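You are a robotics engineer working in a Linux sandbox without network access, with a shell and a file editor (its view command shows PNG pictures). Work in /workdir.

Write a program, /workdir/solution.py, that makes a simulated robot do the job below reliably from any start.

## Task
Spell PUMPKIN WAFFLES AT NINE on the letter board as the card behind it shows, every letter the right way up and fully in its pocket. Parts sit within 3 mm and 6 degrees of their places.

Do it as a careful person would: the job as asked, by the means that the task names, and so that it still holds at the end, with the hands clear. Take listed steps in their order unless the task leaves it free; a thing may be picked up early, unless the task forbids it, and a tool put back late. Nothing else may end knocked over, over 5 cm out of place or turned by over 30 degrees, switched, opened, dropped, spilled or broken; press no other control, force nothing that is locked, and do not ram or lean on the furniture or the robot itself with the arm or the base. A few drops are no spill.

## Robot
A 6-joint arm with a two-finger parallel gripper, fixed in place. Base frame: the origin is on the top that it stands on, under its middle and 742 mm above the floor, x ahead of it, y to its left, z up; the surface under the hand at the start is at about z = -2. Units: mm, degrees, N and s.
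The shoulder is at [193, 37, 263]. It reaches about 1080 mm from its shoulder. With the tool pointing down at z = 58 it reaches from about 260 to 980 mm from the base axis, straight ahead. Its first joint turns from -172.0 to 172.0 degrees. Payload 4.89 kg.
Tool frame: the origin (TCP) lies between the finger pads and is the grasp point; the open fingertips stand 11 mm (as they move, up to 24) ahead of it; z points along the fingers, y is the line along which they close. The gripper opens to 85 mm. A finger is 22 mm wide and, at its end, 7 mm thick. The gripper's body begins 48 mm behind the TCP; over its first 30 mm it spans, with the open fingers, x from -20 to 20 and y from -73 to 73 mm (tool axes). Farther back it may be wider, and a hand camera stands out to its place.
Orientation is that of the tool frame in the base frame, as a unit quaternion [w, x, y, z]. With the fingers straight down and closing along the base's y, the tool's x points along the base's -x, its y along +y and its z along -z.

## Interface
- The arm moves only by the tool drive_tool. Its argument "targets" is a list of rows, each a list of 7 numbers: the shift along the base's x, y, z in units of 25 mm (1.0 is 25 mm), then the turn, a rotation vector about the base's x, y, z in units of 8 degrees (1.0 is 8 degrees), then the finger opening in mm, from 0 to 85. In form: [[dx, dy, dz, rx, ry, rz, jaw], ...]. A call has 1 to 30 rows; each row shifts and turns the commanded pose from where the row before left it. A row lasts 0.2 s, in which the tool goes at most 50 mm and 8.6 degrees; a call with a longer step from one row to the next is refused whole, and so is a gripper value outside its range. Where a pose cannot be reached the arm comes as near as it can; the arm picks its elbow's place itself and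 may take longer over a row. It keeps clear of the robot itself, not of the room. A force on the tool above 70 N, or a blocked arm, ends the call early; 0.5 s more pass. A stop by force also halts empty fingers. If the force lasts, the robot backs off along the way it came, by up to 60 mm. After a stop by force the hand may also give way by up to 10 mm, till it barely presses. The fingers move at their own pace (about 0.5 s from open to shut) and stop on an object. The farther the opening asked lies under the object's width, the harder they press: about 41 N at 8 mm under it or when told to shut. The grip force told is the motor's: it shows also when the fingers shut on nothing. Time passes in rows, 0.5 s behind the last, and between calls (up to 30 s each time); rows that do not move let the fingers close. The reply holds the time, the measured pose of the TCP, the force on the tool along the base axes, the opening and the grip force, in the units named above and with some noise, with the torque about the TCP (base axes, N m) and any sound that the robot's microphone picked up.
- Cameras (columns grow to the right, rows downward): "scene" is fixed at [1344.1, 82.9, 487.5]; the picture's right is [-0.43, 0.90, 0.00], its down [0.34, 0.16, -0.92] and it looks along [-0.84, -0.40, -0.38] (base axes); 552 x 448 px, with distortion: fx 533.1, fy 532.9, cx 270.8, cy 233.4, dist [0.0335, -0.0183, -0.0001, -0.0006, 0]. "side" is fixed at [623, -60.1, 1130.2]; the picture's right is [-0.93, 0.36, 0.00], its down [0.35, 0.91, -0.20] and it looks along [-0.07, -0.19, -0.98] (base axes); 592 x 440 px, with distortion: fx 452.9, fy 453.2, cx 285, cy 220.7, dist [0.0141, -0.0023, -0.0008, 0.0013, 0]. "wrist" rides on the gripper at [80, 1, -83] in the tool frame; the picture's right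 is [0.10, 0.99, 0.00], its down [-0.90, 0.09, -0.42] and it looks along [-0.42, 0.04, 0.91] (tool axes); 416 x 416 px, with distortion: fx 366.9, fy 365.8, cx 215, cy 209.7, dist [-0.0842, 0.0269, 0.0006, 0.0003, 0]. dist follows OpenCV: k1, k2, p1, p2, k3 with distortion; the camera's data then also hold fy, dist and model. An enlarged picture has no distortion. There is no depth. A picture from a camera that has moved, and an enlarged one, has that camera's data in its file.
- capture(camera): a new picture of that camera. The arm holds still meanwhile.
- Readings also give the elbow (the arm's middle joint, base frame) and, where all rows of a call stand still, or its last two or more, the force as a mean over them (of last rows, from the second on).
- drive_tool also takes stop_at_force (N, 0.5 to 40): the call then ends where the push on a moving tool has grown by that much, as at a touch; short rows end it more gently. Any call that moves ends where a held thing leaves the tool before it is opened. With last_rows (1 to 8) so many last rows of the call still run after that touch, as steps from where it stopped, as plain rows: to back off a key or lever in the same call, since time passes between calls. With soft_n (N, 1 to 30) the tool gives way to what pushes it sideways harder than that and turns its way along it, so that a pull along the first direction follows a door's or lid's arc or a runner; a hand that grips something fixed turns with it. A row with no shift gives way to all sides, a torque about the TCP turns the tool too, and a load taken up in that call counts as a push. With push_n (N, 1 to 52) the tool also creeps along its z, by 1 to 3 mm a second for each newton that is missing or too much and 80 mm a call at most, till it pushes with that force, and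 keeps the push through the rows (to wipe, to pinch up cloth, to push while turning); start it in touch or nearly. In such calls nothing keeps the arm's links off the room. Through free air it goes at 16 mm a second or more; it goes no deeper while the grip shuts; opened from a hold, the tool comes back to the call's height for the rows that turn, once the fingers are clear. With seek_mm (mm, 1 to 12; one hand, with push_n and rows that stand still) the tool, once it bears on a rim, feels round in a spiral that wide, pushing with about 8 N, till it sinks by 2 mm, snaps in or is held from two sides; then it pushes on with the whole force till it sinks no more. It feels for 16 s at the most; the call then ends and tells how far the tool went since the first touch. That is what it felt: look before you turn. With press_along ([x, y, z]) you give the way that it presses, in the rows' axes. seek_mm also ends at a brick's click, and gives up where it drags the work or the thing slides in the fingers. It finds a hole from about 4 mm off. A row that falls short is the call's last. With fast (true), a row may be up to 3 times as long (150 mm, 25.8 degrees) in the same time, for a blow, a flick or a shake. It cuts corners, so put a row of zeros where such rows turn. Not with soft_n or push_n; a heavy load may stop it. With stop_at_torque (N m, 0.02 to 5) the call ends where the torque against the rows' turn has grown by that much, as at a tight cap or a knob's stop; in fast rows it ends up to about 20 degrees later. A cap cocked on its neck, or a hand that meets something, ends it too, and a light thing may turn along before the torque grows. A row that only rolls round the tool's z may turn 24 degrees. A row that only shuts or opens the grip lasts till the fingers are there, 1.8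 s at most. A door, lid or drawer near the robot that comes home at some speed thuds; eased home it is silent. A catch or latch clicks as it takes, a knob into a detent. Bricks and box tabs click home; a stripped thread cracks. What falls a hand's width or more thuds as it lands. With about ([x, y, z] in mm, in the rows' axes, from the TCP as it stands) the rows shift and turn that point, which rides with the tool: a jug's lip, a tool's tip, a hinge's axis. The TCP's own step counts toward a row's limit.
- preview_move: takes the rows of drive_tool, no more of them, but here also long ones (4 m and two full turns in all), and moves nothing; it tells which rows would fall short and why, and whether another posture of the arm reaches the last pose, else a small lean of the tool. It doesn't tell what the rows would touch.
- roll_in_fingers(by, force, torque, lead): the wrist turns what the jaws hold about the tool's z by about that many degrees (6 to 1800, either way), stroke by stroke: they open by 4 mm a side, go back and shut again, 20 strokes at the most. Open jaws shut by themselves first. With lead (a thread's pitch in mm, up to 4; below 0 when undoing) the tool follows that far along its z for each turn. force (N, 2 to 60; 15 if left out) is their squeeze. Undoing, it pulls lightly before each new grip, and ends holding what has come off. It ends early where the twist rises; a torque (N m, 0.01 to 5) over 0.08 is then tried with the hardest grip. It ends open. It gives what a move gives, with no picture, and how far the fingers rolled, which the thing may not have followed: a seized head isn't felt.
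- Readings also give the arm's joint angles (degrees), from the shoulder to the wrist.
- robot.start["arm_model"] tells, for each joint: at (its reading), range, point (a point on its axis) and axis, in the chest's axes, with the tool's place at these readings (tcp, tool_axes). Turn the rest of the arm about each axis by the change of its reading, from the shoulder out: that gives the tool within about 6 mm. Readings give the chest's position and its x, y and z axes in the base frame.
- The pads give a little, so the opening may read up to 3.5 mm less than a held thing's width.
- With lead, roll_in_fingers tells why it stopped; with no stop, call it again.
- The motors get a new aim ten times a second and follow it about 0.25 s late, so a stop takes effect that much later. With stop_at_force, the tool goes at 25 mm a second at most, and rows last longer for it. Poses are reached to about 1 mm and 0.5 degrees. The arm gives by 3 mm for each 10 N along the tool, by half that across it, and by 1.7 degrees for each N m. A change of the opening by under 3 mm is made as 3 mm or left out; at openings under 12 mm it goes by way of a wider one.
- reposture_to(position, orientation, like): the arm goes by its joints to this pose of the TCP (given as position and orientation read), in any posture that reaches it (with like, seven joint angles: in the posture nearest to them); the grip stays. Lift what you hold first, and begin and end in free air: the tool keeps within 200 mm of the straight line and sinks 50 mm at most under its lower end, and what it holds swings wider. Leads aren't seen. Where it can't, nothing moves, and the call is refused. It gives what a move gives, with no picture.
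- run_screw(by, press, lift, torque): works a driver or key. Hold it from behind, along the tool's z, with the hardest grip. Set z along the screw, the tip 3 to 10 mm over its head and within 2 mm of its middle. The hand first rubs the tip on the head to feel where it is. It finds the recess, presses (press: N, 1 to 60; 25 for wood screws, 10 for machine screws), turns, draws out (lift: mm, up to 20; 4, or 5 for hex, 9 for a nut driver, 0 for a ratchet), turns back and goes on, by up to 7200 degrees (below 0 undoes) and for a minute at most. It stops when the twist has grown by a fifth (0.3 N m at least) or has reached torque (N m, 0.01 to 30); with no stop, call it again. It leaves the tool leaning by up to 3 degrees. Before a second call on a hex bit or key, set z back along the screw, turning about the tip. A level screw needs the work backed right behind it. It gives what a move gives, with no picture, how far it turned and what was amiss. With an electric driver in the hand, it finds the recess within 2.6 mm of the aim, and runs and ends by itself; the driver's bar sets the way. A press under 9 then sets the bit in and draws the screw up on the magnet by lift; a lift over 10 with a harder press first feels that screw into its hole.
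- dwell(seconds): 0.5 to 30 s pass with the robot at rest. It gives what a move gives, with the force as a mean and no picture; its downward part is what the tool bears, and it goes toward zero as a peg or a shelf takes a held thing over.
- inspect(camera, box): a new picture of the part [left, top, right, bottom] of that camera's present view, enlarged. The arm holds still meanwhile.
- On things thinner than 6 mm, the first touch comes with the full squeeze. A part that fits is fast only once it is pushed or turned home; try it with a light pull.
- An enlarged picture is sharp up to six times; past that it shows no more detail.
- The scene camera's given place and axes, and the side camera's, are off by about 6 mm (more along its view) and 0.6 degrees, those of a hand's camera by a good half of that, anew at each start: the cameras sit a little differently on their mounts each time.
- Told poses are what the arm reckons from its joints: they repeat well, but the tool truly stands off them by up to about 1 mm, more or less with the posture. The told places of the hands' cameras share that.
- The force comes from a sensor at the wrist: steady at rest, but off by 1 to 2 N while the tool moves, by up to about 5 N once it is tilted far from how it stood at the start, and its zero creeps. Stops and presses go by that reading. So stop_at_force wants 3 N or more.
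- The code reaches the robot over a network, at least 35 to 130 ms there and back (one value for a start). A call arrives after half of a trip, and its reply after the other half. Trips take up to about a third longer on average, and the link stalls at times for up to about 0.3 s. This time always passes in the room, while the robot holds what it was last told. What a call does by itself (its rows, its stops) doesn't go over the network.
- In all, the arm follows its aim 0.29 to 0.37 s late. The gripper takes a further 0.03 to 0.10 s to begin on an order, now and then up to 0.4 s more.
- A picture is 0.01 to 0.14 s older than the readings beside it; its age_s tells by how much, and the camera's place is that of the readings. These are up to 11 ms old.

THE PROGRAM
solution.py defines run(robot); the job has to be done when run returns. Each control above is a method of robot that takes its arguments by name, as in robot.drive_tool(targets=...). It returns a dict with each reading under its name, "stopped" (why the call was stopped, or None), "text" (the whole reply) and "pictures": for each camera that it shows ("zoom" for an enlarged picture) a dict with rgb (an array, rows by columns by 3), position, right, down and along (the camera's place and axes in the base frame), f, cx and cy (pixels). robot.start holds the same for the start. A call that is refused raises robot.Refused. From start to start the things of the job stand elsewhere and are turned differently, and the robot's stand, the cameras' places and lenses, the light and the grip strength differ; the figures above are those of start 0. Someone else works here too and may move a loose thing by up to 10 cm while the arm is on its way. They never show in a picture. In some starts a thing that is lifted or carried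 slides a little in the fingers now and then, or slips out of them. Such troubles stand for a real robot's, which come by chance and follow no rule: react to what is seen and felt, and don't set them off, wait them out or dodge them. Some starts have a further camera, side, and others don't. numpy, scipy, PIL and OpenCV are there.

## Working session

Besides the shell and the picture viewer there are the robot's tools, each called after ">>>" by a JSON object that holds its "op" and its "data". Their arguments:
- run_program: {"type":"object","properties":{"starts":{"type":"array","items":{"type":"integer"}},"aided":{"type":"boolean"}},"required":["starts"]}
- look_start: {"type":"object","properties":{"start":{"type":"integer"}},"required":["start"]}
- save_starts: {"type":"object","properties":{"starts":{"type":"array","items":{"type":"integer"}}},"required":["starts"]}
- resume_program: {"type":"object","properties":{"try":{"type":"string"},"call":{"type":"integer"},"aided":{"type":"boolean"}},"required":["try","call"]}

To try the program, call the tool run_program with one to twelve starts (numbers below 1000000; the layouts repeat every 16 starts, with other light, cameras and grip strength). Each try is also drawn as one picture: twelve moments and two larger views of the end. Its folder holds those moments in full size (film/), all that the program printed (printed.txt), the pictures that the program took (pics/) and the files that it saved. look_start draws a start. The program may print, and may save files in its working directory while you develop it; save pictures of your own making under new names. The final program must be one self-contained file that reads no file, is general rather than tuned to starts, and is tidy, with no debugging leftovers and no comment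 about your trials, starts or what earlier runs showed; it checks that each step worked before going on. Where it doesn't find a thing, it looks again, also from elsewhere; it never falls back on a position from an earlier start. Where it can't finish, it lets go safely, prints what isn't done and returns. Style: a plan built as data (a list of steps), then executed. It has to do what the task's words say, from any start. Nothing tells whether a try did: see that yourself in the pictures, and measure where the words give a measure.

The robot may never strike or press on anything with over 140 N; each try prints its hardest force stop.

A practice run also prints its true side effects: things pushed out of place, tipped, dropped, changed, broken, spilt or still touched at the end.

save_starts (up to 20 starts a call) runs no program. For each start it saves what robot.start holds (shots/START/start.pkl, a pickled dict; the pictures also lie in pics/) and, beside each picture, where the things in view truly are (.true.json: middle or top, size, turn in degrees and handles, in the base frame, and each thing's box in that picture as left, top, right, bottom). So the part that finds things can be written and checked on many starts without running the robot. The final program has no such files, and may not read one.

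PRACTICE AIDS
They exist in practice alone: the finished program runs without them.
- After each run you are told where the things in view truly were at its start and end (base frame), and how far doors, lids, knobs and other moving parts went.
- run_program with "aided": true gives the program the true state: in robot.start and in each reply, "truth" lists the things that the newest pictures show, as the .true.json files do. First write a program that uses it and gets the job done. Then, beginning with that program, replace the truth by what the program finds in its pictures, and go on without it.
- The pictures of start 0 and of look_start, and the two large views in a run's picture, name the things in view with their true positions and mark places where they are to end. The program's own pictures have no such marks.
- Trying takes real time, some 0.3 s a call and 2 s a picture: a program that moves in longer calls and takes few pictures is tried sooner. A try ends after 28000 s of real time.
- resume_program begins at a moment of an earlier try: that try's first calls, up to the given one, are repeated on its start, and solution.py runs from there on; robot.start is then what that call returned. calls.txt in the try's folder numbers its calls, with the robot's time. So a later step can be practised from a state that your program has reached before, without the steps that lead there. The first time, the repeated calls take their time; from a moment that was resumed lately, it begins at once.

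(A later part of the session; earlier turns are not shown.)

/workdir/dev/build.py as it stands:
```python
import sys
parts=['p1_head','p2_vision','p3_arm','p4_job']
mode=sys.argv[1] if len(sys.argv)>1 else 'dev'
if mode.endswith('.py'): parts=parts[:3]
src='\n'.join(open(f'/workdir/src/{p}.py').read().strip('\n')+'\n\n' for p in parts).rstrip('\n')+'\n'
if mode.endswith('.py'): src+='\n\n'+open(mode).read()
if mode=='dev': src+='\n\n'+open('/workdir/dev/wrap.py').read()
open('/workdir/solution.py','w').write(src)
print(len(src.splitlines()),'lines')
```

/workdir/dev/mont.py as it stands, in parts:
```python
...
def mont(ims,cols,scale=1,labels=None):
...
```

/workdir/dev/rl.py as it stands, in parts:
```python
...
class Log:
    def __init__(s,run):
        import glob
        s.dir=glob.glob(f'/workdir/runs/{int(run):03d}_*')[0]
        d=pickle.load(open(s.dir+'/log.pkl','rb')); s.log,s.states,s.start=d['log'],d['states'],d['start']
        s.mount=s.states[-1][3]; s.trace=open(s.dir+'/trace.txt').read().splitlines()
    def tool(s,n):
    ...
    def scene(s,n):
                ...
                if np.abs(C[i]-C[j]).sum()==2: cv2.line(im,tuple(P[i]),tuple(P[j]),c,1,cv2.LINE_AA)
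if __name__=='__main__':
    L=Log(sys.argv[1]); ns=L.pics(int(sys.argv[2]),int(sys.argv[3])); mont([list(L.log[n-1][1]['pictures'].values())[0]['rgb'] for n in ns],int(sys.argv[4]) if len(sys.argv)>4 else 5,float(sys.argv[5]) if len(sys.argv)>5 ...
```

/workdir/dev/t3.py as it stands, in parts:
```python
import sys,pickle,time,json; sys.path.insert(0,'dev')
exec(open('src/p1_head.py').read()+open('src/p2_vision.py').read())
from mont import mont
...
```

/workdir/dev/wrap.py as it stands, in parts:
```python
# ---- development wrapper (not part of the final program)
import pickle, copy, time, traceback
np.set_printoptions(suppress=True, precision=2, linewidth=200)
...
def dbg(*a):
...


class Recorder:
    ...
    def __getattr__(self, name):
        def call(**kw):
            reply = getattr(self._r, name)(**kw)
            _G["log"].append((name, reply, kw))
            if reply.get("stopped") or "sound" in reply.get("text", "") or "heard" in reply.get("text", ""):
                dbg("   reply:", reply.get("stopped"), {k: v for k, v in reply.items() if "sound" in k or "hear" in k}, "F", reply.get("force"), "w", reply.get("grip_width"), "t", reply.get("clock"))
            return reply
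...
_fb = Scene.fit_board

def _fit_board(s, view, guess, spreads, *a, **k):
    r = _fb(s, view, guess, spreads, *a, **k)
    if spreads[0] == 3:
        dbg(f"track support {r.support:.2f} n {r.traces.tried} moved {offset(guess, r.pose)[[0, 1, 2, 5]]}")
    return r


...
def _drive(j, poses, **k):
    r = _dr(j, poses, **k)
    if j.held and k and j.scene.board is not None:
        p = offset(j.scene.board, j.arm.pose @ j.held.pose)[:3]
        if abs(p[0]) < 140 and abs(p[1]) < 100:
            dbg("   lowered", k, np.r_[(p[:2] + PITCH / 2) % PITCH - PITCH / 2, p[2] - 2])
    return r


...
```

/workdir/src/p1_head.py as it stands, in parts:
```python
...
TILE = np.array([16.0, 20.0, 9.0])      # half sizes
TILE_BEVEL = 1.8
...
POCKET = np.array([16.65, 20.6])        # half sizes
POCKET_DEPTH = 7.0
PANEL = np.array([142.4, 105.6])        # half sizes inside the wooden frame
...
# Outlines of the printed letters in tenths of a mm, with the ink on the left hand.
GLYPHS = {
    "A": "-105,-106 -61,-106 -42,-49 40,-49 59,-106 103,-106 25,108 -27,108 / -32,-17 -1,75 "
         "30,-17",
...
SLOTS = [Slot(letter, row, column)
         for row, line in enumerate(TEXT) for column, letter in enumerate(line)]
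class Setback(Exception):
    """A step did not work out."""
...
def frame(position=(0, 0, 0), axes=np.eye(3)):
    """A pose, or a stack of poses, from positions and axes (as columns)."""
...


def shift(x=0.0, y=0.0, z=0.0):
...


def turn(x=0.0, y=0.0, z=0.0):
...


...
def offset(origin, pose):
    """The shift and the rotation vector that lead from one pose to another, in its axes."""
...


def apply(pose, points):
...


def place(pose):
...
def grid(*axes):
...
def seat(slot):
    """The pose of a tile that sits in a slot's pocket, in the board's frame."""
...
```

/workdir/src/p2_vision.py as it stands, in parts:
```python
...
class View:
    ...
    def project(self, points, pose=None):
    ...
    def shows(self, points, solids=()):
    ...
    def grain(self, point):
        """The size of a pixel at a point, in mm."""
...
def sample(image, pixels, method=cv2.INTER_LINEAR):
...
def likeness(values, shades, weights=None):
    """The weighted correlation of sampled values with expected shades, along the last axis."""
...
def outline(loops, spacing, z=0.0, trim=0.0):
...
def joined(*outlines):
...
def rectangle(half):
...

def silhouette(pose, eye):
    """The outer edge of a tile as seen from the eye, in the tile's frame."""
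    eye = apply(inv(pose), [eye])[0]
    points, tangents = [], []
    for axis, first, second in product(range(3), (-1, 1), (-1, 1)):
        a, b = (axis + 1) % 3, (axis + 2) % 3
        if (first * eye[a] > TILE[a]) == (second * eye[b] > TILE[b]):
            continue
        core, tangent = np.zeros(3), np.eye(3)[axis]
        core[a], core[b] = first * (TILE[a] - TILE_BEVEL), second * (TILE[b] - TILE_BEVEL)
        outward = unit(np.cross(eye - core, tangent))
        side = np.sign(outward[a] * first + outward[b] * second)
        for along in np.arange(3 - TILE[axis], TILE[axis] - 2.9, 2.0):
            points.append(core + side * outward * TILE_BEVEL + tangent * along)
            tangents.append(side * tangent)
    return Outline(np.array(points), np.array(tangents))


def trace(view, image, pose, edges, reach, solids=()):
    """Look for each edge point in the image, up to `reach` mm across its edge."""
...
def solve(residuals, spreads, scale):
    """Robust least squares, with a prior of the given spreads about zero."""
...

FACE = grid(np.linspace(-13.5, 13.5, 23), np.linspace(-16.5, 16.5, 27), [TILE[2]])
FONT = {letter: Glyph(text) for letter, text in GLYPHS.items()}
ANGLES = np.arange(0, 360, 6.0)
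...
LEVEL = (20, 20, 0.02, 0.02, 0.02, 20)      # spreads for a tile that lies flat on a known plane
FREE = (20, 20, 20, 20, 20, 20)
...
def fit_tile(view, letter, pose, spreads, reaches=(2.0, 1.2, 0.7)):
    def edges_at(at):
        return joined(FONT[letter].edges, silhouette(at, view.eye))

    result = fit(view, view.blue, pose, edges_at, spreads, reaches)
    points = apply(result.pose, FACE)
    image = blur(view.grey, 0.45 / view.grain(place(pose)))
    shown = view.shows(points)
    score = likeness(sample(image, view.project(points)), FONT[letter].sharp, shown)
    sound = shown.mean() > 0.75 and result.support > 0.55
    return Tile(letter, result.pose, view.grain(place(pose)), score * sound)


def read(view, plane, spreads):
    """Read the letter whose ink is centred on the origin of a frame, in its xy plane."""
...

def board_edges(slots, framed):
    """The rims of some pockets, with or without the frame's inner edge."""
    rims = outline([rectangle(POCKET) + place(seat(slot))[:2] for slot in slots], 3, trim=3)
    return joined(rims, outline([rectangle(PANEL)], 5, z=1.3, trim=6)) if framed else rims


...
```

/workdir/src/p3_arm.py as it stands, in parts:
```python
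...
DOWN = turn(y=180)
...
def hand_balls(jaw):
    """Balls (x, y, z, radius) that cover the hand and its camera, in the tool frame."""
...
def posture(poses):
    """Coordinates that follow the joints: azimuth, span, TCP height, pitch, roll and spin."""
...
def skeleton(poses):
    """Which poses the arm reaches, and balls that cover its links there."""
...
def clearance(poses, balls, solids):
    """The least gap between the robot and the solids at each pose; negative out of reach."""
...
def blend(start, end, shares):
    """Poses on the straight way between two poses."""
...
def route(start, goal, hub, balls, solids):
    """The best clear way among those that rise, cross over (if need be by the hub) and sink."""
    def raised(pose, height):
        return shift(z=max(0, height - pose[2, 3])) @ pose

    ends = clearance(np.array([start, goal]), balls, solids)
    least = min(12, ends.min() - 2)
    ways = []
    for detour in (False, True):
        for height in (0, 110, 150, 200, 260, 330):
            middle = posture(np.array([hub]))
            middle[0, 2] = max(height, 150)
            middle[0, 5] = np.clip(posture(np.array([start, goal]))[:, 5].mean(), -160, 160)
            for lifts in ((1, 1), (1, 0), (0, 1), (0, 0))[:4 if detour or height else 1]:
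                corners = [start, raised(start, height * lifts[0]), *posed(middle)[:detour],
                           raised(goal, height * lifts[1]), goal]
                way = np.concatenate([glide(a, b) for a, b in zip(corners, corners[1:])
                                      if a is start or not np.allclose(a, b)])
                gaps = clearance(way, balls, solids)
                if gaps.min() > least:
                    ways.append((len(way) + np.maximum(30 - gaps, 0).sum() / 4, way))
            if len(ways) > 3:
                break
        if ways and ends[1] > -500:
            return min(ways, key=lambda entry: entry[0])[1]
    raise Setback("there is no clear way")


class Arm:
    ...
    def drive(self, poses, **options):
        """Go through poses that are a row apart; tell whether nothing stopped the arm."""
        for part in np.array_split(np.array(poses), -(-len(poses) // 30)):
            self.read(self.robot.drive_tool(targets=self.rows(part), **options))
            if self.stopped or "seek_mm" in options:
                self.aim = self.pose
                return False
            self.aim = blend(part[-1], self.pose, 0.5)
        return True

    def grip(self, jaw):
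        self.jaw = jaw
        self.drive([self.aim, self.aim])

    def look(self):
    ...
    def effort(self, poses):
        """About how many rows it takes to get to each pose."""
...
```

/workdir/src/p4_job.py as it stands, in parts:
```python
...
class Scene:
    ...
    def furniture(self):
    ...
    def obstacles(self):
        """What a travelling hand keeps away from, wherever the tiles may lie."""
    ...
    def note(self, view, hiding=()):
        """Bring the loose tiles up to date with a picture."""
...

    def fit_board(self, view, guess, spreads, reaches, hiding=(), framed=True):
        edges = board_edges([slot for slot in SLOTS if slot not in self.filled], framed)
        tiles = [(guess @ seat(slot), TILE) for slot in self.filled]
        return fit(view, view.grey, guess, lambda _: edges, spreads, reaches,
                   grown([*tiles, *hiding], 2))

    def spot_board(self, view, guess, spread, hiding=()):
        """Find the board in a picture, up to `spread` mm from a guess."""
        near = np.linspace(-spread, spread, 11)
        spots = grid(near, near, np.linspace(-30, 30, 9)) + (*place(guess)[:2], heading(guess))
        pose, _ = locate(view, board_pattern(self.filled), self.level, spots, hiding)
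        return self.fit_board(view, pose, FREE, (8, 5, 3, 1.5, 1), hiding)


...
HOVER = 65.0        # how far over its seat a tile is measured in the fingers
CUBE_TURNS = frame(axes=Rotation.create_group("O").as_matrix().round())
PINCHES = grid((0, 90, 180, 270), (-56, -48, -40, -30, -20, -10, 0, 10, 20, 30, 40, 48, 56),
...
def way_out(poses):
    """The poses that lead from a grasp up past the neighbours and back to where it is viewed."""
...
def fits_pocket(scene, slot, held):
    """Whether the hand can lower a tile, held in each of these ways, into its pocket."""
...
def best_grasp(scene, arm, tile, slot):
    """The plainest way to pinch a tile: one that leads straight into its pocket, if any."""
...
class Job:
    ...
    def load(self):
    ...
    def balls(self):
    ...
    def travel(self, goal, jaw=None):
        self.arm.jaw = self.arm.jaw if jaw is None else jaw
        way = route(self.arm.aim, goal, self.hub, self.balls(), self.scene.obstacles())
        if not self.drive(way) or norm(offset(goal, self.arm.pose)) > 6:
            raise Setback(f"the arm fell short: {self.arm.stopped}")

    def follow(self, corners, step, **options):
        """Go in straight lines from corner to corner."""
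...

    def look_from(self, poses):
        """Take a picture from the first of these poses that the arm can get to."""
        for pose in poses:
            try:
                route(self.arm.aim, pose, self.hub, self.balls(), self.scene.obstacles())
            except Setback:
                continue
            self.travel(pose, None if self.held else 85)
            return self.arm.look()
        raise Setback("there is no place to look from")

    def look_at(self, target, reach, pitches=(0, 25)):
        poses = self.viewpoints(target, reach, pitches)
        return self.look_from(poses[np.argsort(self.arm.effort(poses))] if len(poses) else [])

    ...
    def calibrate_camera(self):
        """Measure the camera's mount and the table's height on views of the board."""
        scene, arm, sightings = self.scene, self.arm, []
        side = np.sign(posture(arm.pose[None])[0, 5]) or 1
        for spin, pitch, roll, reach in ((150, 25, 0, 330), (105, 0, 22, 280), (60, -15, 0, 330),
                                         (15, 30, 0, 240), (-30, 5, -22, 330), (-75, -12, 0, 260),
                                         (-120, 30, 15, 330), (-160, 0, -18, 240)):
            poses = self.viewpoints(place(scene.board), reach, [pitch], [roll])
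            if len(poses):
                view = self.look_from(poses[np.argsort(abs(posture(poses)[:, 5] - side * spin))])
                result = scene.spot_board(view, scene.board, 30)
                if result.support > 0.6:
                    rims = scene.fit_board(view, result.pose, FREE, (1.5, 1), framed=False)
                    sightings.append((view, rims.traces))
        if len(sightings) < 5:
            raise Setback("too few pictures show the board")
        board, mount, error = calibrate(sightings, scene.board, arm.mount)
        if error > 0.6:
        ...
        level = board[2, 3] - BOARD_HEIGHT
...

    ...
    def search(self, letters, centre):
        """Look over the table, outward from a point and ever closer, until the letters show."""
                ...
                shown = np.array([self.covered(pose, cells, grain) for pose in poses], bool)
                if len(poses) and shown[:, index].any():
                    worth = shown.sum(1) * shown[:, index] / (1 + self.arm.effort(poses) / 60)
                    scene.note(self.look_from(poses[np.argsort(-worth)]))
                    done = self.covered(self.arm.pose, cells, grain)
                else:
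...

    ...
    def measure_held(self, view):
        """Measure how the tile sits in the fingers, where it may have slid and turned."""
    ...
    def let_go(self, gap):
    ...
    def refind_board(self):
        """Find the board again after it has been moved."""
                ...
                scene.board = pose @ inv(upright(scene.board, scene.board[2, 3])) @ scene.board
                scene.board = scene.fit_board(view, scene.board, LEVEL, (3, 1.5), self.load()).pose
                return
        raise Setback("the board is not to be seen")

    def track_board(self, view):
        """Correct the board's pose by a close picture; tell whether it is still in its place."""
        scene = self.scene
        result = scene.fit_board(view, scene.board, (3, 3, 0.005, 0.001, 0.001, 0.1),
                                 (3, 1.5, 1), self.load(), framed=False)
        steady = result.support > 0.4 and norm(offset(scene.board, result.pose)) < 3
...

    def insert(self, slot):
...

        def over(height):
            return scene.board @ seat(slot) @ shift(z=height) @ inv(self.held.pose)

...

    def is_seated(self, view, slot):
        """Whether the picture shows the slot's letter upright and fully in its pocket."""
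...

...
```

```bash
cd /workdir; python3 - <<'EOF'
import re,textwrap
import numpy as np
p='src/p1_head.py'; s=open(p).read()
ns={}; exec(s,ns)
out='GLYPHS = {\n'
for k,t in ns['GLYPHS'].items():
    t=re.sub(r'-?\d+',lambda m:str(int(round(int(m[0])*1.0095))),t)
    lines=textwrap.wrap(t,87)
    out+=f'    "{k}": '+'\n         '.join('"'+l+(' ' if i<len(lines)-1 else '')+'"' for i,l in enumerate(lines))+',\n'
out+='}\n'
a=s.index('GLYPHS = {'); b=s.index('}\n',a)+2
s=s[:a]+out+s[b:]; open(p,'w').write(s)

p='src/p2_vision.py'; s=open(p).read()
s=s.replace('''def silhouette(pose, eye):
    """The outer edge of a tile as seen from the eye, in the tile's frame."""
    eye = apply(inv(pose), [eye])[0]
''','''def silhouette(view, pose):
    """The outer edge of a tile in a picture, where it blooms a little, in the tile's frame."""
    eye = apply(inv(pose), [view.eye])[0]
    radius = TILE_BEVEL + 0.25 * view.grain(place(pose))
''').replace('side * outward * TILE_BEVEL','side * outward * radius').replace('silhouette(at, view.eye)','silhouette(view, at)')
s=s.replace('''    score = likeness(sample(image, view.project(points)), FONT[letter].sharp, shown)
''','''    shades = sample(image, view.project(points)).reshape(FACE_SHAPE)
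    paper = cv2.morphologyEx(shades, cv2.MORPH_CLOSE, np.ones((9, 9), np.uint8))
    score = likeness((shades / (paper + 10)).ravel(), FONT[letter].sharp, shown)
''')
s=s.replace('''FACE = grid(np.linspace(-13.5, 13.5, 23), np.linspace(-16.5, 16.5, 27), [TILE[2]])
''','''FACE_SHAPE = 23, 27
FACE = grid(np.linspace(-13.5, 13.5, FACE_SHAPE[0]), np.linspace(-16.5, 16.5, FACE_SHAPE[1]),
            [TILE[2]])
''')
s=s.replace('''def board_edges(slots, framed):
    """The rims of some pockets, with or without the frame's inner edge."""
    rims = outline([rectangle(POCKET) + place(seat(slot))[:2] for slot in slots], 3, trim=3)
    return joined(rims, outline([rectangle(PANEL)], 5, z=1.3, trim=6)) if framed else rims
''','''FRAME_EDGE = outline([rectangle(PANEL)], 4, z=1.3, trim=6)


def rims(slots):
    return outline([rectangle(POCKET) + place(seat(slot))[:2] for slot in slots], 3, trim=3)
''')
open(p,'w').write(s)

p='src/p3_arm.py'; s=open(p).read()
s=s.replace('''            if self.stopped or "seek_mm" in options:
                self.aim = self.pose
                return False
            self.aim = blend(part[-1], self.pose, 0.5)
''','''            if self.stopped:
                self.aim = self.stopped_on([self.aim, *part])
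                return False
            error = norm(offset(part[-1], self.pose))
            self.aim = blend(part[-1], self.pose, 0.2 if error < 3 else 1)
''')
s=s.replace('''    def grip(self, jaw):''','''    def stopped_on(self, poses):
        """The commanded pose after a stop: on the rows' line if the reply says so."""
        if "row's line" not in self.stopped:
            return self.pose
        way = np.concatenate([blend(a, b, np.linspace(0, 1, 41)) for a, b in zip(poses, poses[1:])])
        return way[norm(place(way) - place(self.pose), axis=1).argmin()]

    def grip(self, jaw):''')
open(p,'w').write(s)

p='src/p4_job.py'; s=open(p).read()
s=s.replace('''    def fit_board(self, view, guess, spreads, reaches, hiding=(), framed=True):
        edges = board_edges([slot for slot in SLOTS if slot not in self.filled], framed)
''','''    def rims(self):
        return rims([slot for slot in SLOTS if slot not in self.filled])

    def fit_board(self, view, guess, edges, spreads, reaches, hiding=()):
''')
s=s.replace('''        return self.fit_board(view, pose, FREE, (8, 5, 3, 1.5, 1), hiding)
''','''        pose = self.fit_board(view, pose, FRAME_EDGE, (20, 20, 0.1, 0.02, 0.02, 5), (18, 9),
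                              hiding).pose
        return self.fit_board(view, pose, joined(FRAME_EDGE, self.rims()), FREE, (5, 3, 1.5, 1),
                              hiding)
''')
s=s.replace('''                    rims = scene.fit_board(view, result.pose, FREE, (1.5, 1), framed=False)
                    sightings.append((view, rims.traces))
''','''                    result = scene.fit_board(view, result.pose, scene.rims(), FREE, (1.5, 1))
                    sightings.append((view, result.traces))
''')
s=s.replace('''                scene.board = scene.fit_board(view, scene.board, LEVEL, (3, 1.5), self.load()).pose
''','''                scene.board = scene.fit_board(view, scene.board, joined(FRAME_EDGE, scene.rims()),
                                              LEVEL, (3, 1.5), self.load()).pose
''')
s=s.replace('''scene.fit_board(view, scene.board, (3, 3, 0.005, 0.001, 0.001, 0.1),
                                 (3, 1.5, 1), self.load(), framed=False)''','''scene.fit_board(view, scene.board, scene.rims(), (3, 3, 0.005, 0.001, 0.001, 0.1),
                                 (3, 1.5, 1), self.load())''')
a=s.index('        def over(height):'); b=s.index('    def is_seated')
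s=s[:a]+'''        def over(height, aside=(0, 0)):
            return scene.board @ seat(slot) @ shift(*aside, height) @ inv(self.held.pose)

        def height():
            return offset(scene.board @ seat(slot), arm.pose @ self.held.pose)[2]

        for tries in INSERTION_TRIES:
            if not fits_pocket(scene, slot, self.held.pose[None])[0]:
                return False
            self.travel(over(HOVER))
            view = arm.look()
            if not self.measure_held(view) or not fits_pocket(scene, slot, self.held.pose[None])[0]:
                return False
            if not self.track_board(view):
                self.refind_board()
                continue
            self.follow([over(HOVER - 25), over(26)], 14)
            for aside in tries:
                self.follow([over(POCKET_DEPTH + 3, aside)], 4, stop_at_force=6)
                if not arm.stopped:
                    self.follow([over(-4, aside)], 2, stop_at_force=6)
                if height() < 3.5:
                    back = over(HOVER)
                    self.let_go(9)
                    self.follow([arm.aim @ shift(z=-15), back], 14)
                    return True
                if height() > POCKET_DEPTH + 2:
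                    break
                self.follow([over(POCKET_DEPTH + 4, aside)], 4)
            self.follow([arm.aim @ shift(z=-12), over(HOVER)], 12)
        return False

'''+s[b:]
s=s.replace('''CUBE_TURNS =''','''INSERTION_TRIES = [[(0, 0), (0, 0)],    # offsets from the pocket's middle, a list to each look
                   [(0, 0), (1, 0), (-1, 0), (0, 1), (0, -1)],
                   [(0, 0), (1, 1), (-1, -1), (1, -1), (-1, 1), (2, 0), (-2, 0)]]
CUBE_TURNS =''')
s=s.replace('''                if len(poses) and shown[:, index].any():
                    worth = shown.sum(1) * shown[:, index] / (1 + self.arm.effort(poses) / 60)
                    scene.note(self.look_from(poses[np.argsort(-worth)]))
''','''                goal = None
                if len(poses) and shown[:, index].any():
                    worth = shown.sum(1) * shown[:, index] / (1 + self.arm.effort(poses) / 60)
                    goal = self.first_open(poses[np.argsort(-worth)[:min(6, (worth > 0).sum())]])
                if goal is not None:
                    scene.note(self.look_from([goal]))
''')
a=s.index('    def look_from('); b=s.index('    def look_at(')
s=s[:a]+'''    def way_to(self, goal):
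        return route(self.arm.aim, goal, self.hub, self.balls(), self.scene.obstacles())

    def first_open(self, poses):
        return next((pose for pose in poses if self.way_to(pose) is not None), None)

    def look_from(self, poses):
        """Take a picture from the first of these poses that the arm can get to."""
        goal = self.first_open(poses)
        if goal is None:
            raise Setback("there is no place to look from")
        self.travel(goal, None if self.held else 85)
        return self.arm.look()

'''+s[b:]
s=s.replace('''        way = route(self.arm.aim, goal, self.hub, self.balls(), self.scene.obstacles())
        if not self.drive(way)''','''        way = self.way_to(goal)
        if way is None:
            raise Setback("there is no clear way")
        if not self.drive(way)''')
open(p,'w').write(s)
p='src/p3_arm.py'; s=open(p).read()
s=s.replace('''        if ways and ends[1] > -500:
            return min(ways, key=lambda entry: entry[0])[1]
    raise Setback("there is no clear way")
''','''        if ways:
            return min(ways, key=lambda entry: entry[0])[1]
    return None
''').replace("    least = min(12, ends.min() - 2)\n","    if ends[1] < -3:\n        return None\n    least = np.clip(ends.min() - 2, -60, 12)\n")
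open(p,'w').write(s)
p='dev/wrap.py'; s=open(p).read()
s=s.replace("def _fit_board(s, view, guess, spreads, *a, **k):\n    r = _fb(s, view, guess, spreads, *a, **k)","def _fit_board(s, view, guess, edges, spreads, *a, **k):\n    r = _fb(s, view, guess, edges, spreads, *a, **k)")
s=s.replace('''dbg("   reply:", reply.get("stopped"),''','''dbg("   reply:", re.sub("the force on the tool changed.*", "touch", str(reply.get("stopped"))),''').replace("import pickle, copy","import re, pickle, copy")
s=s.replace('dbg("   lowered", k,','dbg("   lowered",')
open(p,'w').write(s)
EOF
cat > dev/sm.py <<'EOF'
"short summary of runs"
import sys,re,glob,numpy as np
np.set_printoptions(suppress=True,precision=2,linewidth=200)
for r in sys.argv[1:]:
    d=glob.glob(f'/workdir/runs/{int(r):03d}_*')[0]; T=open(d+'/trace.txt').read().splitlines(); txt='\n'.join(T)
    vec=lambda pat:np.array([np.array(m.split(),float) for m in re.findall(pat,txt)])
    print('##',d[14:],[l for l in T if ' calibrate n' in l][-1:] ,re.findall(r'locate_wall (.*)',txt))
    low=vec(r'touch.*\n.*lowered \[(.*?)\]'); slid=vec(r'measure_held True slid \[(.*?)\]'); seat=vec(r'is_seated True \w \S+ \[(.*?)\]')
    if len(low): print('  contacts',len(low),'rim',(low[:,2]>3.5).sum(),'seated z %.2f+-%.2f'%(low[low[:,2]<3.5,2].mean(),low[low[:,2]<3.5,2].std()),'slid med',np.median(slid,0)[:3],'big',[s for s in slid if abs(s[:3]).max()>2 or abs(s[3:]).max()>2])
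    if len(seat): print('  seated',len(seat),'mean',seat.mean(0),'max',abs(seat).max(0),'set_down',txt.count('set_down None'),'notes',txt.count('] note'),'min track',min(map(float,re.findall(r'track support (\S+)',txt))),re.findall(r'cpu \d+',txt)[-1])
    for l in T:
        if re.search(r'RAISED|False|Error|refind|reply: (?!stopped in row \d+: touch)',l) and 'insert False' not in l: print('  ',l[:230])
EOF
python3 dev/build.py dev
```

```text
1513 lines
```

>>> {"op": "run_program", "data": {"starts": [1,2,3]}}

```text
start 1: the program ran to its end; ended at 626 s after 395 calls; force stops 0; side effects: none; picture: runs/010_start1/film.png
truly, at the start (base frame, mm): letter p tile middle [784.0, -220.0, 2.0], turned -138.0 degrees; letter u tile middle [276.0, -63.0, 2.0], turned 24.0 degrees; letter m tile middle [870.0, -143.0, 2.0], turned -105.0 degrees; letter p tile middle [730.0, -522.0, 2.0], turned -81.0 degrees; letter k tile middle [786.0, -309.0, 2.0], turned -2.0 degrees; letter i tile middle [414.0, 182.0, 2.0], turned 41.0 degrees; letter n tile middle [566.0, 115.0, 2.0], turned -40.0 degrees; letter w tile middle [605.0, -429.0, 2.0], turned -164.0 degrees; letter a tile middle [493.0, -354.0, 2.0], turned 26.0 degrees; letter f tile middle [381.0, 66.0, 2.0], turned -60.0 degrees; letter f tile middle [950.0, -174.0, 2.0], turned 174.0 degrees; letter l tile middle [365.0, 301.0, 2.0], turned -20.0 degrees; letter e tile middle [850.0, -259.0, 2.0], turned -131.0 degrees; letter s tile middle [318.0, 227.0, 2.0], turned -35.0 degrees; letter a tile middle [336.0, 135.0, 2.0], turned -120.0 degrees; letter t tile middle [620.0, -508.0, 2.0], turned 51.0 degrees
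truly, at the end (base frame, mm): letter p tile middle [522.0, 19.0, 60.0], turned -47.0 degrees; letter u tile middle [548.0, -9.0, 60.0], turned -47.0 degrees; letter m tile middle [574.0, -37.0, 60.0], turned -46.0 degrees; letter p tile middle [600.0, -63.0, 60.0], turned -47.0 degrees; letter k tile middle [626.0, -92.0, 60.0], turned -47.0 degrees; letter i tile middle [531.0, -182.0, 32.0], turned -47.0 degrees; letter n tile middle [557.0, -210.0, 32.0], turned -47.0 degrees; letter w tile middle [474.0, -25.0, 46.0], turned -47.0 degrees; letter a tile middle [500.0, -54.0, 46.0], turned -46.0 degrees; letter f tile middle [526.0, -81.0, 46.0], turned -47.0 degrees; letter f tile middle [552.0, -109.0, 46.0], turned -46.0 degrees; letter l tile middle [578.0, -136.0, 46.0], turned -47.0 degrees; letter e tile middle [604.0, -164.0, 46.0], turned -47.0 degrees; letter s tile middle [631.0, -192.0, 46.0], turned -47.0 degrees; letter a tile middle [426.0, -71.0, 32.0], turned -47.0 degrees; letter t tile middle [452.0, -99.0, 32.0], turned -47.0 degrees
Setback in 'put E in row 3, pocket 7': there is no clear way
Setback in 'put E in row 3, pocket 7': there is no clear way
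Not done: put E in row 3, pocket 7

start 2: the program ran to its end; ended at 757 s after 491 calls; force stops 0; side effects: none; picture: runs/010_start2/film.png
truly, at the start (base frame, mm): letter p tile middle [700.0, -398.0, 4.0], turned 10.0 degrees; letter u tile middle [529.0, 221.0, 4.0], turned 116.0 degrees; letter m tile middle [1004.0, -177.0, 4.0], turned -19.0 degrees; letter p tile middle [725.0, -219.0, 4.0], turned 79.0 degrees; letter k tile middle [350.0, 93.0, 4.0], turned 32.0 degrees; letter i tile middle [470.0, 212.0, 4.0], turned 14.0 degrees; letter n tile middle [223.0, 102.0, 4.0], turned -132.0 degrees; letter w tile middle [467.0, 131.0, 4.0], turned -112.0 degrees; letter a tile middle [348.0, -34.0, 4.0], turned -136.0 degrees; letter f tile middle [922.0, -245.0, 4.0], turned -77.0 degrees; letter f tile middle [643.0, -291.0, 4.0], turned -36.0 degrees; letter l tile middle [789.0, -234.0, 4.0], turned 39.0 degrees; letter e tile middle [939.0, -389.0, 4.0], turned 154.0 degrees; letter s tile middle [345.0, 168.0, 4.0], turned 27.0 degrees; letter a tile middle [546.0, 144.0, 4.0], turned -112.0 degrees; letter t tile middle [244.0, 285.0, 4.0], turned 51.0 degrees
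truly, at the end (base frame, mm): letter p tile middle [498.0, 15.0, 62.0], turned -40.0 degrees; letter u tile middle [527.0, -9.0, 62.0], turned -40.0 degrees; letter m tile middle [557.0, -33.0, 62.0], turned -40.0 degrees; letter p tile middle [586.0, -57.0, 62.0], turned -40.0 degrees; letter k tile middle [616.0, -82.0, 62.0], turned -40.0 degrees; letter i tile middle [533.0, -183.0, 34.0], turned -39.0 degrees; letter n tile middle [562.0, -207.0, 34.0], turned -40.0 degrees; letter w tile middle [457.0, -35.0, 48.0], turned -40.0 degrees; letter a tile middle [486.0, -60.0, 48.0], turned -40.0 degrees; letter f tile middle [545.0, -108.0, 48.0], turned -40.0 degrees; letter f tile middle [516.0, -84.0, 48.0], turned -39.0 degrees; letter l tile middle [574.0, -132.0, 48.0], turned -40.0 degrees; letter e tile middle [591.0, -231.0, 34.0], turned -39.0 degrees; letter s tile middle [633.0, -181.0, 48.0], turned -40.0 degrees; letter a tile middle [415.0, -86.0, 34.0], turned -40.0 degrees; letter t tile middle [445.0, -110.0, 34.0], turned -40.0 degrees
Done.

start 3: the program ran to its end; ended at 853 s after 523 calls; force stops 0; side effects: none; picture: runs/010_start3/film.png
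truly, at the start (base frame, mm): letter p tile middle [102.0, -441.0, 1.0], turned 104.0 degrees; letter u tile middle [393.0, -292.0, 1.0], turned -67.0 degrees; letter m tile middle [209.0, -241.0, 1.0], turned 16.0 degrees; letter p tile middle [940.0, -286.0, 1.0], turned 94.0 degrees; letter k tile middle [723.0, -52.0, 1.0], turned 153.0 degrees; letter i tile middle [343.0, -542.0, 1.0], turned -135.0 degrees; letter n tile middle [379.0, 20.0, 1.0], turned 122.0 degrees; letter w tile middle [637.0, -90.0, 1.0], turned -109.0 degrees; letter a tile middle [537.0, -76.0, 1.0], turned 37.0 degrees; letter f tile middle [183.0, -389.0, 1.0], turned -65.0 degrees; letter f tile middle [1069.0, -265.0, 1.0], turned 22.0 degrees; letter l tile middle [841.0, -501.0, 1.0], turned 35.0 degrees; letter e tile middle [612.0, -486.0, 1.0], turned -92.0 degrees; letter s tile middle [734.0, -423.0, 1.0], turned -111.0 degrees; letter a tile middle [347.0, -81.0, 1.0], turned 37.0 degrees; letter t tile middle [529.0, -458.0, 1.0], turned 3.0 degrees
truly, at the end (base frame, mm): letter p tile middle [717.0, -328.0, 59.0], turned -173.0 degrees; letter u tile middle [679.0, -333.0, 59.0], turned -173.0 degrees; letter m tile middle [641.0, -338.0, 59.0], turned -173.0 degrees; letter p tile middle [604.0, -342.0, 59.0], turned -173.0 degrees; letter k tile middle [566.0, -346.0, 59.0], turned -173.0 degrees; letter i tile middle [529.0, -350.0, 59.0], turned -173.0 degrees; letter n tile middle [588.0, -212.0, 31.0], turned -173.0 degrees; letter w tile middle [710.0, -264.0, 45.0], turned -173.0 degrees; letter a tile middle [672.0, -268.0, 45.0], turned -173.0 degrees; letter f tile middle [634.0, -272.0, 45.0], turned -173.0 degrees; letter f tile middle [596.0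, -277.0, 45.0], turned -173.0 degrees; letter l tile middle [841.0, -501.0, 1.0], turned 35.0 degrees; letter e tile middle [475.0, -225.0, 31.0], turned -173.0 degrees; letter s tile middle [483.0, -289.0, 45.0], turned -173.0 degrees; letter a tile middle [702.0, -199.0, 31.0], turned -173.0 degrees; letter t tile middle [665.0, -203.0, 31.0], turned -173.0 degrees
Setback in 'put L in row 2, pocket 5': its tile can't be reached
Setback in 'put L in row 2, pocket 5': its tile can't be reached
Not done: put L in row 2, pocket 5
```

```bash
cd /workdir; sed -i "s#d=glob.glob(f'/workdir/runs/{int(r):03d}_\*')\[0\]; T#T#; s#^for r in sys.argv\[1:\]:#for d in [d for r in sys.argv[1:] for d in sorted(glob.glob('/workdir/runs/%03d_start%s'%(int(r.split('_')[0]),r.split('_')[1] if '_' in r else '*')))]:#" dev/sm.py
sed -i "s#s.dir=glob.glob(f'/workdir/runs/{int(run):03d}_\*')\[0\]#run=str(run); s.dir=glob.glob('/workdir/runs/%03d_start%s'%(int(run.split('_')[0]),run.split('_')[1] if '_' in run else '*'))[0]#" dev/rl.py
python3 dev/sm.py 10; grep -A8 "STEP put E in row 3" runs/010_start1/trace.txt | cut -c1-150;  grep -A5 "STEP put L" runs/010_start3/trace.txt | cut -c1-150; grep -h "tilt [1-9]" runs/010_*/trace.txt | awk '{print $3,$(NF-4),$NF}' | uniq | paste -sd'|'
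```

```text
## 010_start1 ['[26] calibrate n 8 level -6.70 tilt [12.    0.02 -0.  ] mount [-2.79 -0.77 -4.09  0.18  0.43 -0.02] err 0.20'] ['card at [-96.    1.5] score 0.113']
  contacts 34 rim 15 seated z 1.23+-0.26 slid med [-0.71  0.32  0.82] big []
  seated 19 mean [ 0.64 -0.15 -0.16 -0.51 -0.5   0.01] max [1.81 0.59 1.71 1.55 2.45 0.47] set_down 2 notes 29 min track 0.88 cpu 25
   [390] take RAISED there is no clear way
   [390] take RAISED there is no clear way
## 010_start2 ['[26] calibrate n 8 level -5.41 tilt [11.95  0.1  -0.01] mount [-2.16  2.9  -1.28 -0.05  0.19  0.18] err 0.16'] ['card at [-168.   14.] score 0.158']
  contacts 41 rim 21 seated z 1.74+-0.30 slid med [-0.46 -0.04  1.02] big [array([ 1.18, -0.15, -4.83, -0.11, -2.12,  0.11]), array([ 0.09, -0.25, -3.83,  0.02, -0.27,  0.03]), array([-0.74, -0.19, -3.12, -0.01, -0.37,  0.03])]
  seated 20 mean [ 0.66 -0.05  0.44 -0.28 -1.1   0.02] max [1.33 0.66 1.35 0.76 2.77 0.43] set_down 5 notes 41 min track 0.94 cpu 26
## 010_start3 ['[26] calibrate n 8 level -7.86 tilt [11.99  0.17 -0.02] mount [-1.61  0.14  1.33 -0.   -0.09 -0.19] err 0.17'] ['card at [-98.   -1.5] score 0.166']
  contacts 44 rim 25 seated z 1.48+-0.50 slid med [0.1  0.05 0.92] big [array([ 3.31, -0.03,  1.91, -0.04,  0.51, -0.05]), array([-1.09, -0.04, -0.81, -0.01, -3.65, -0.09]), array([ 2.19,  0.61,  0.53, -0.08,  0.9 ,  0.19])]
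  seated 19 mean [-0.09  0.18  0.47 -0.43  0.04  0.15] max [1.27 0.77 1.09 0.97 1.63 0.53] set_down 8 notes 48 min track 0.83 cpu 27
   [330] take RAISED its tile can't be reached
   [330] take RAISED its tile can't be reached
   [450] measure_held False slid [-0.  0.  0.  0.  0.  0.] at [ 0.24  0.02 18.06]
[390] == STEP put E in row 3, pocket 7 cpu 24
[390] best_grasp E at [540.32 346.96   2.3 ] 178 cost 12.4 jaw 48.0 tilt 10
[390] take RAISED there is no clear way
[390] best_grasp E at [540.32 346.96   2.3 ] 178 cost 12.4 jaw 48.0 tilt 10
[390] take RAISED there is no clear way
[390] == STEP check the board cpu 25
[394] == STEP clear the hand cpu 25
[330] == STEP put L in row 2, pocket 5 cpu 21
[330] best_grasp L at [ 841.78 -502.04    1.14] 35 cost inf jaw 0
[330] take RAISED its tile can't be reached
[330] best_grasp L at [ 841.78 -502.04    1.14] 35 cost inf jaw 0
[330] take RAISED its tile can't be reached
[330] == STEP put E in row 2, pocket 6 cpu 22
U 12.0 20|U 11.7 20|E 12.3 10|E 12.4 10|M 12.5 10|M 11.9 10|N 12.9 30|N 13.1 30|A 13.0 20|A 10.9 10|A 13.0 20|A 11.3 10|A 13.0 20|A 11.3 10|A 13.0 20|A 10.9 10|A 13.2 20|E 12.2 10|E 12.0 10|A 13.0 20|A 12.7 20|N 13.0 30|N 13.1 30|N 13.0 30|N 12.5 30|E 12.2 10|E 11.9 10|P 11.3 10|P 11.0 10|P 11.4 10|P 10.9 10|P 11.3 10|P 11.4 10|M 11.5 10|M 10.9 10|P 11.0 10|P 10.9 10|N 11.0 10|N 11.3 10|F 15.9 40|F 16.2 40|F 16.5 40|F 15.7 40|N 11.1 10|N 11.2 10|N 11.3 10|N 10.9 10
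```

```bash
cd /workdir; for s in 1 3; do grep -E "measure_held True|track|lowered|is_seated|reply" runs/010_start$s/trace.txt | sed -n 1,52p | cut -c1-125; echo; done
```

```text
[46] measure_held True slid [-0.78  0.42  0.77  0.03  0.21 -0.03] at [ 0.47  0.23 21.92]
[46] track support 0.99 n 191 moved [ 0.42  0.33  0.   -0.05]
[48]    lowered [ 0.38 -0.23 10.38]
[49]    reply: stopped in row 4: touch {} F [0.3, 0.7, -0.9] w 40.0 t 85.7
[49]    lowered [ 0.15 -0.03  6.46]
[51]    lowered [-0.03 -0.49 10.13]
[52]    reply: stopped in row 8: touch {} F [0.6, 0.3, 0.2] w 40.0 t 90.0
[52]    lowered [0.03 0.08 0.8 ]
[55] is_seated True P 1.00 [ 0.79  0.04 -0.3   0.14 -1.23 -0.12]
[63] measure_held True slid [ 0.09  0.69  0.54  0.05  0.   -0.01] at [-2.03  0.15 20.19]
[65]    reply: stopped in row 10: touch {} F [1.1, 1.2, 2.0] w 32.1 t 111.0
[75] measure_held True slid [-1.08  0.62  0.78 -0.05  0.6   0.05] at [ 0.76  0.67 21.22]
[75] track support 1.00 n 216 moved [-0.41  0.23  0.   -0.03]
[77]    lowered [ 0.11 -0.2   9.47]
[78]    reply: stopped in row 7: touch {} F [0.1, -0.2, 0.6] w 40.0 t 132.9
[78]    lowered [ 0.07 -0.13  0.97]
[81] is_seated True U 1.00 [ 0.82 -0.37  0.21  0.09  0.28  0.21]
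[89] measure_held True slid [-0.14  0.47  0.95 -0.12  0.37  0.13] at [ 0.07  0.44 21.05]
[89] track support 1.00 n 259 moved [ 0.5  -0.31 -0.    0.03]
[91]    lowered [ 0.38 -0.42 10.35]
[92]    reply: stopped in row 8: touch {} F [0.7, 0.7, 1.1] w 40.0 t 155.0
[92]    lowered [-0.19  0.18  1.13]
[95] is_seated True M 1.00 [ 0.28 -0.23  0.26 -0.38  0.18 -0.1 ]
[103] measure_held True slid [-0.69  0.2   1.01  0.01  0.24 -0.01] at [ 0.66  0.37 20.98]
[103] track support 1.00 n 251 moved [ 0.09 -0.    0.   -0.04]
[105]    lowered [ 0.21 -0.12 10.06]
[106]    reply: stopped in row 5: touch {} F [-1.5, 2.2, -0.4] w 40.0 t 178.9
[106]    lowered [-0.26  0.13  6.84]
[108]    lowered [ 0.25  0.27 10.49]
[109]    reply: stopped in row 4: touch {} F [0.1, 0.3, 0.3] w 40.0 t 182.3
[109]    lowered [ 0.11 -0.42  7.26]
[113] measure_held True slid [-0.22 -0.09  0.06 -0.02  0.01  0.03] at [ 0.88  0.28 20.92]
[113] track support 0.98 n 247 moved [-0.44 -0.03 -0.    0.  ]
[115]    lowered [0.05 0.35 9.91]
[116]    reply: stopped in row 4: touch {} F [-0.2, 1.6, -0.9] w 40.0 t 190.8
[116]    lowered [-0.14 -0.22  6.65]
[118]    lowered [ 0.97  0.3  10.63]
[119]    reply: stopped in row 4: touch {} F [0.4, 0.4, 0.9] w 40.0 t 194.2
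[119]    lowered [1.65 0.47 7.94]
[121]    lowered [-0.97  0.03 10.18]
[122]    reply: stopped in row 8: touch {} F [-0.1, 0.4, 0.6] w 40.0 t 198.1
[122]    lowered [-0.56  0.34  1.12]
[125] is_seated True P 1.00 [ 0.11  0.09  0.35 -0.55 -0.38  0.25]
[133] measure_held True slid [-0.93  0.58  0.94 -0.03  0.4   0.06] at [ 1.29  0.26 20.76]
[133] track support 1.00 n 217 moved [ 0.02 -0.16 -0.    0.07]
[135]    lowered [ 0.27 -0.15 10.42]
[136]    reply: stopped in row 8: touch {} F [-0.2, 0.2, 1.2] w 40.0 t 219.1
[136]    lowered [-0.09 -0.1   1.21]
[139] is_seated True K 1.00 [ 1.43 -0.25 -0.19 -0.31 -1.2  -0.08]
[147] measure_held True slid [-1.27  0.8   0.9  -0.03  0.67  0.03] at [ 1.17  0.26 20.89]
[147] track support 1.00 n 205 moved [-0.09 -0.36  0.    0.04]
[149]    lowered [ 0.   -0.18 10.27]

[60] measure_held True slid [-0.08  0.59  1.1   0.53  0.03  0.04] at [-0.35 -0.23 18.48]
[62]    reply: stopped in row 10: touch {} F [-0.2, 1.3, 1.7] w 31.9 t 111.4
[72] measure_held True slid [ 0.85  0.04  1.09  0.05 -0.84  0.06] at [ 0.84 -0.08 20.47]
[72] track support 0.97 n 205 moved [ 0.63  0.68 -0.    0.08]
[74]    lowered [0.01 0.48 9.95]
[75]    reply: stopped in row 5: touch {} F [-1.1, 1.1, 0.3] w 40.1 t 134.3
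[75]    lowered [ 0.66 -0.04  5.97]
[77]    lowered [ 0.01 -0.47 10.36]
[78]    reply: stopped in row 8: touch {} F [-0.2, 0.8, 1.3] w 40.1 t 138.7
[78]    lowered [0.29 0.37 1.07]
[81] is_seated True P 1.00 [-0.82  0.18  0.01 -0.39  0.76  0.06]
[89] measure_held True slid [ 3.31 -0.03  1.91 -0.04  0.51 -0.05] at [-11.08  -0.25  19.8 ]
[89] track support 0.98 n 325 moved [-0.21 -0.61  0.   -0.17]
[91]    lowered [ 0.04 -0.17 10.43]
[92]    reply: stopped in row 5: touch {} F [-0.3, 1.3, 1.4] w 40.1 t 162.5
[92]    lowered [-0.55  0.55  7.6 ]
[94]    lowered [-0.27 -0.14 10.41]
[95]    reply: stopped in row 4: touch {} F [-0.3, 0.9, 1.9] w 40.1 t 165.8
[95]    lowered [-0.6   0.45  7.97]
[99] measure_held True slid [-0.17  0.15 -0.24 -0.07 -0.01 -0.02] at [-10.91  -0.1   20.04]
[99] track support 0.99 n 305 moved [-0.1   0.17 -0.    0.02]
[101]    lowered [ 0.37  0.21 10.03]
[102]    reply: stopped in row 4: touch {} F [-0.3, 0.7, 1.0] w 40.1 t 174.9
[102]    lowered [-0.41  0.21  7.66]
[104]    lowered [ 0.2  -0.43  9.86]
[105]    reply: stopped in row 4: touch {} F [-0.5, 1.3, 1.3] w 40.1 t 178.3
[105]    lowered [0.82 0.77 8.51]
[107]    lowered [-0.57  0.29 10.68]
[108]    reply: stopped in row 5: touch {} F [-1.3, 0.6, 1.9] w 40.1 t 181.7
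[108]    lowered [-0.63  0.18  7.2 ]
[110]    lowered [0.02 0.33 9.73]
[111]    reply: stopped in row 4: touch {} F [-0.3, 1.8, 0.4] w 40.1 t 185.0
[111]    lowered [-0.46  0.79  7.47]
[113]    lowered [-0.04 -1.06  9.92]
[114]    reply: stopped in row 4: touch {} F [-0.9, 0.8, 1.7] w 40.1 t 188.4
[114]    lowered [-0.13 -0.62  7.58]
[118] measure_held True slid [-0.15  0.02  0.12 -0.05 -0.3  -0.02] at [-10.76  -0.08  19.91]
[118] track support 0.99 n 306 moved [-0.08  0.1  -0.   -0.  ]
[120]    lowered [-0.31 -0.54 10.83]
[121]    reply: stopped in row 5: touch {} F [-0.3, 0.7, 1.3] w 40.1 t 197.5
[121]    lowered [-0.5   0.22  7.42]
[123]    lowered [ 0.21  1.21 10.35]
[124]    reply: stopped in row 5: touch {} F [0.0, 1.9, 1.2] w 40.1 t 200.9
[124]    lowered [-0.46  0.51  7.66]
[126]    lowered [-0.56 -0.12 10.65]
[127]    reply: stopped in row 4: touch {} F [-3.8, 0.0, 1.3] w 40.1 t 204.1
[127]    lowered [-0.61 -0.09 10.19]
[130] measure_held True slid [ 0.77 -0.1  -0.76 -0.05 -0.27  0.03] at [-11.53  -0.18  20.68]
[132]    reply: stopped in row 10: touch {} F [-0.1, 0.8, 0.9] w 40.1 t 213.6
[142] measure_held True slid [-1.04 -0.29  0.76 -0.07  0.93  0.09] at [ 0.69 -0.01 21.3 ]
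[142] track support 0.99 n 337 moved [-0.02 -0.12 -0.   -0.01]
[144]    lowered [-0.1   0.01 10.27]
```

```bash
cd /workdir/dev; cat > t9.py <<'EOF'
from rl import *
def parts(v,letter,pose):
    out=[]
    for e in (FONT[letter].edges,silhouette(v,pose)):
        t=trace(v,v.blue,pose,e,1.2)
        def res(d):
            P=t.points*[1+d[3]/100,1+d[4]/100,1]
            return ((v.project(apply(pose@shift(d[0],d[1]),P))-t.pixels)*t.normals).sum(1)+d[2]
        d=solve(res,(5,5,5 if len(out)==0 else .001,5,5),.3); out.append(d)
    return out
for run in ('10_1','10_2','10_3'):
  L=Log(run); A=[];S=[];B=[]
  for k,l in enumerate(L.trace):
    m=re.match(r'\[(\d+)\] best_grasp (\w) at \[(.*?)\] (\S+)',l)
    if m and 'take None' in L.trace[k+1] and 'tilt 0' in l and 'measure_held True' in L.trace[k+2] and 'track' in L.trace[k+3]:
        n=int(m[1]); v=L.view(n); x=np.array(m[3].split(),float); p=shift(*x)@turn(z=float(m[4]))
        if not v.shows(x[None])[0] or v.grain(x)>.6: continue
        p=fit_tile(v,m[2],p,LEVEL).pose; g0,s0=parts(v,m[2],p)
        n1=int(re.match(r'\[(\d+)',L.trace[k+1])[1]); tool=L.tool(n1-1)[0]; held=inv(tool)@p
        held=frame(place(held),held[:3,:3].round())
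        n2=int(re.match(r'\[(\d+)',L.trace[k+2])[1]); v2=L.view(n2); t2=L.tool(n2)[0]
        q=fit_tile(v2,m[2],t2@held,(5,5,.001,.001,.001,.001)).pose; g,s=parts(v2,m[2],q)
        sg=held[0,0]; A.append(np.r_[g[0]*sg,g[2:],s[0]*sg,s[3:],place(inv(t2)@q)-place(held)]); S.append(np.r_[g0[0]*sg,g0[2:],s0[0]*sg,s0[3:]])
        sc=L.scene(n2); b=sc.fit_board(v2,sc.board,sc.rims(),(5,5,5,.001,.001,.1),(3,1.5,1),[(q,TILE)]); B.append(offset(sc.board,b.pose)[2])
  print(run,len(A),'cols: glyph dx, bias, sx, sy | sil dx, sx, sy | held shift')
  print(' standoff',np.median(S,0)); print(' in hand ',np.median(A,0),'\n      sd ',np.std(A,0)); print(' board z at hover',np.array(B))
EOF
python3 t9.py
```

```text
10_1 13 cols: glyph dx, bias, sx, sy | sil dx, sx, sy | held shift
 standoff [-0.04 -0.01  0.09 -0.05  0.07  0.54 -0.09]
 in hand  [-0.03  0.09 -0.    0.02  0.14  1.64  0.03 -0.04  0.47 -0.  ] 
      sd  [0.02 0.06 0.5  0.32 0.05 0.36 0.14 0.4  0.24 0.  ]
 board z at hover [ 0.09 -0.09  0.11 -0.18 -0.03  0.07  0.39  0.35  0.29  0.85  0.32  1.09  1.46]
10_2 17 cols: glyph dx, bias, sx, sy | sil dx, sx, sy | held shift
 standoff [-0.02 -0.21  0.21  0.27  0.01  0.93  0.07]
 in hand  [-0.02 -0.16  0.51  0.35  0.18  2.24  0.56 -0.11  0.17 -0.  ] 
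      sd  [0.03 0.13 0.55 0.31 0.12 0.59 0.27 0.35 0.28 0.  ]
 board z at hover [0.1  0.33 0.23 0.25 0.42 0.36 0.39 0.02 0.13 0.05 0.18 0.37 0.21 1.08 1.14 1.93 1.41]
10_3 17 cols: glyph dx, bias, sx, sy | sil dx, sx, sy | held shift
 standoff [-0.01 -0.17  0.27  0.45  0.02  0.41 -0.19]
 in hand  [-0.03 -0.1   0.49  0.31  0.18  1.87  0.63 -0.16 -0.31 -0.  ] 
      sd  [0.04 0.05 0.55 0.31 0.14 1.01 0.34 0.92 0.37 0.  ]
 board z at hover [ 0.06  0.08 -0.09 -0.15  0.38  0.49  0.86  1.27  0.13  0.46  1.11  1.4   0.16  1.    0.42  0.58  0.36]
```

```bash
cd /workdir/dev; cat > t10.py <<'EOF'
from rl import *
class FakeArm(Arm):
    def __init__(s,pose): s.aim=s.pose=pose
def top(sc,poses=(),S=.6,name=None):
    im=np.full((1000,1000,3),255,np.uint8); f=lambda P:np.c_[500-P[:,1]*S,850-P[:,0]*S].round().astype(np.int32)
    for pose,half in sc.furniture()+[t.solid for t in sc.loose]:
        cv2.polylines(im,[cv2.convexHull(f(apply(pose,grid((-1,1),(-1,1),(-1,1))*half)))],True,(0,0,0),1,cv2.LINE_AA)
    for t in sc.loose: cv2.putText(im,t.letter,tuple(f(place(t.pose)[None])[0]+(-4,4)),0,.4,(255,0,0))
    cv2.polylines(im,[f(apply(sc.wall,[[-900,0,0],[900,0,0]]))],False,(0,0,255),1,cv2.LINE_AA)
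    for p in poses:
        b=hand_balls(50); _,l,r=skeleton(p[None])
        for c,q in zip(np.vstack([apply(p,b[:,:3]),l[0]]),np.r_[b[:,3],r]): cv2.circle(im,tuple(f(c[None])[0]),int(q*S),(0,160,0),1,cv2.LINE_AA)
    return im
if __name__=='__main__':
    L=Log('10_1'); sc=L.scene(390); arm=FakeArm(L.tool(390)[0]); t=[t for t in sc.loose if t.letter=='E'][0]
    g=best_grasp(sc,arm,t,SLOTS[-1]); back=way_out(g.pose)[1]
    print([clearance(back[None],hand_balls(48),[s]) for s in sc.obstacles()],posture(back[None]))
    a=top(sc,[back])
    L=Log('10_3'); sc=L.scene(330); t=[t for t in sc.loose if t.letter=='L'][0]
    mont([a,top(sc,[t.pose@shift(z=22)@turn(z=0)@DOWN@turn(y=-20)])],2)
EOF
python3 t10.py
```

```text
[array([324.63]), array([386.5]), array([229.8]), array([287.44]), array([39.83]), array([117.18]), array([51.42]), array([23.92]), array([11.36]), array([151.58])] [[ 17.93 546.1   85.21  -3.48   9.38  69.56]]
```

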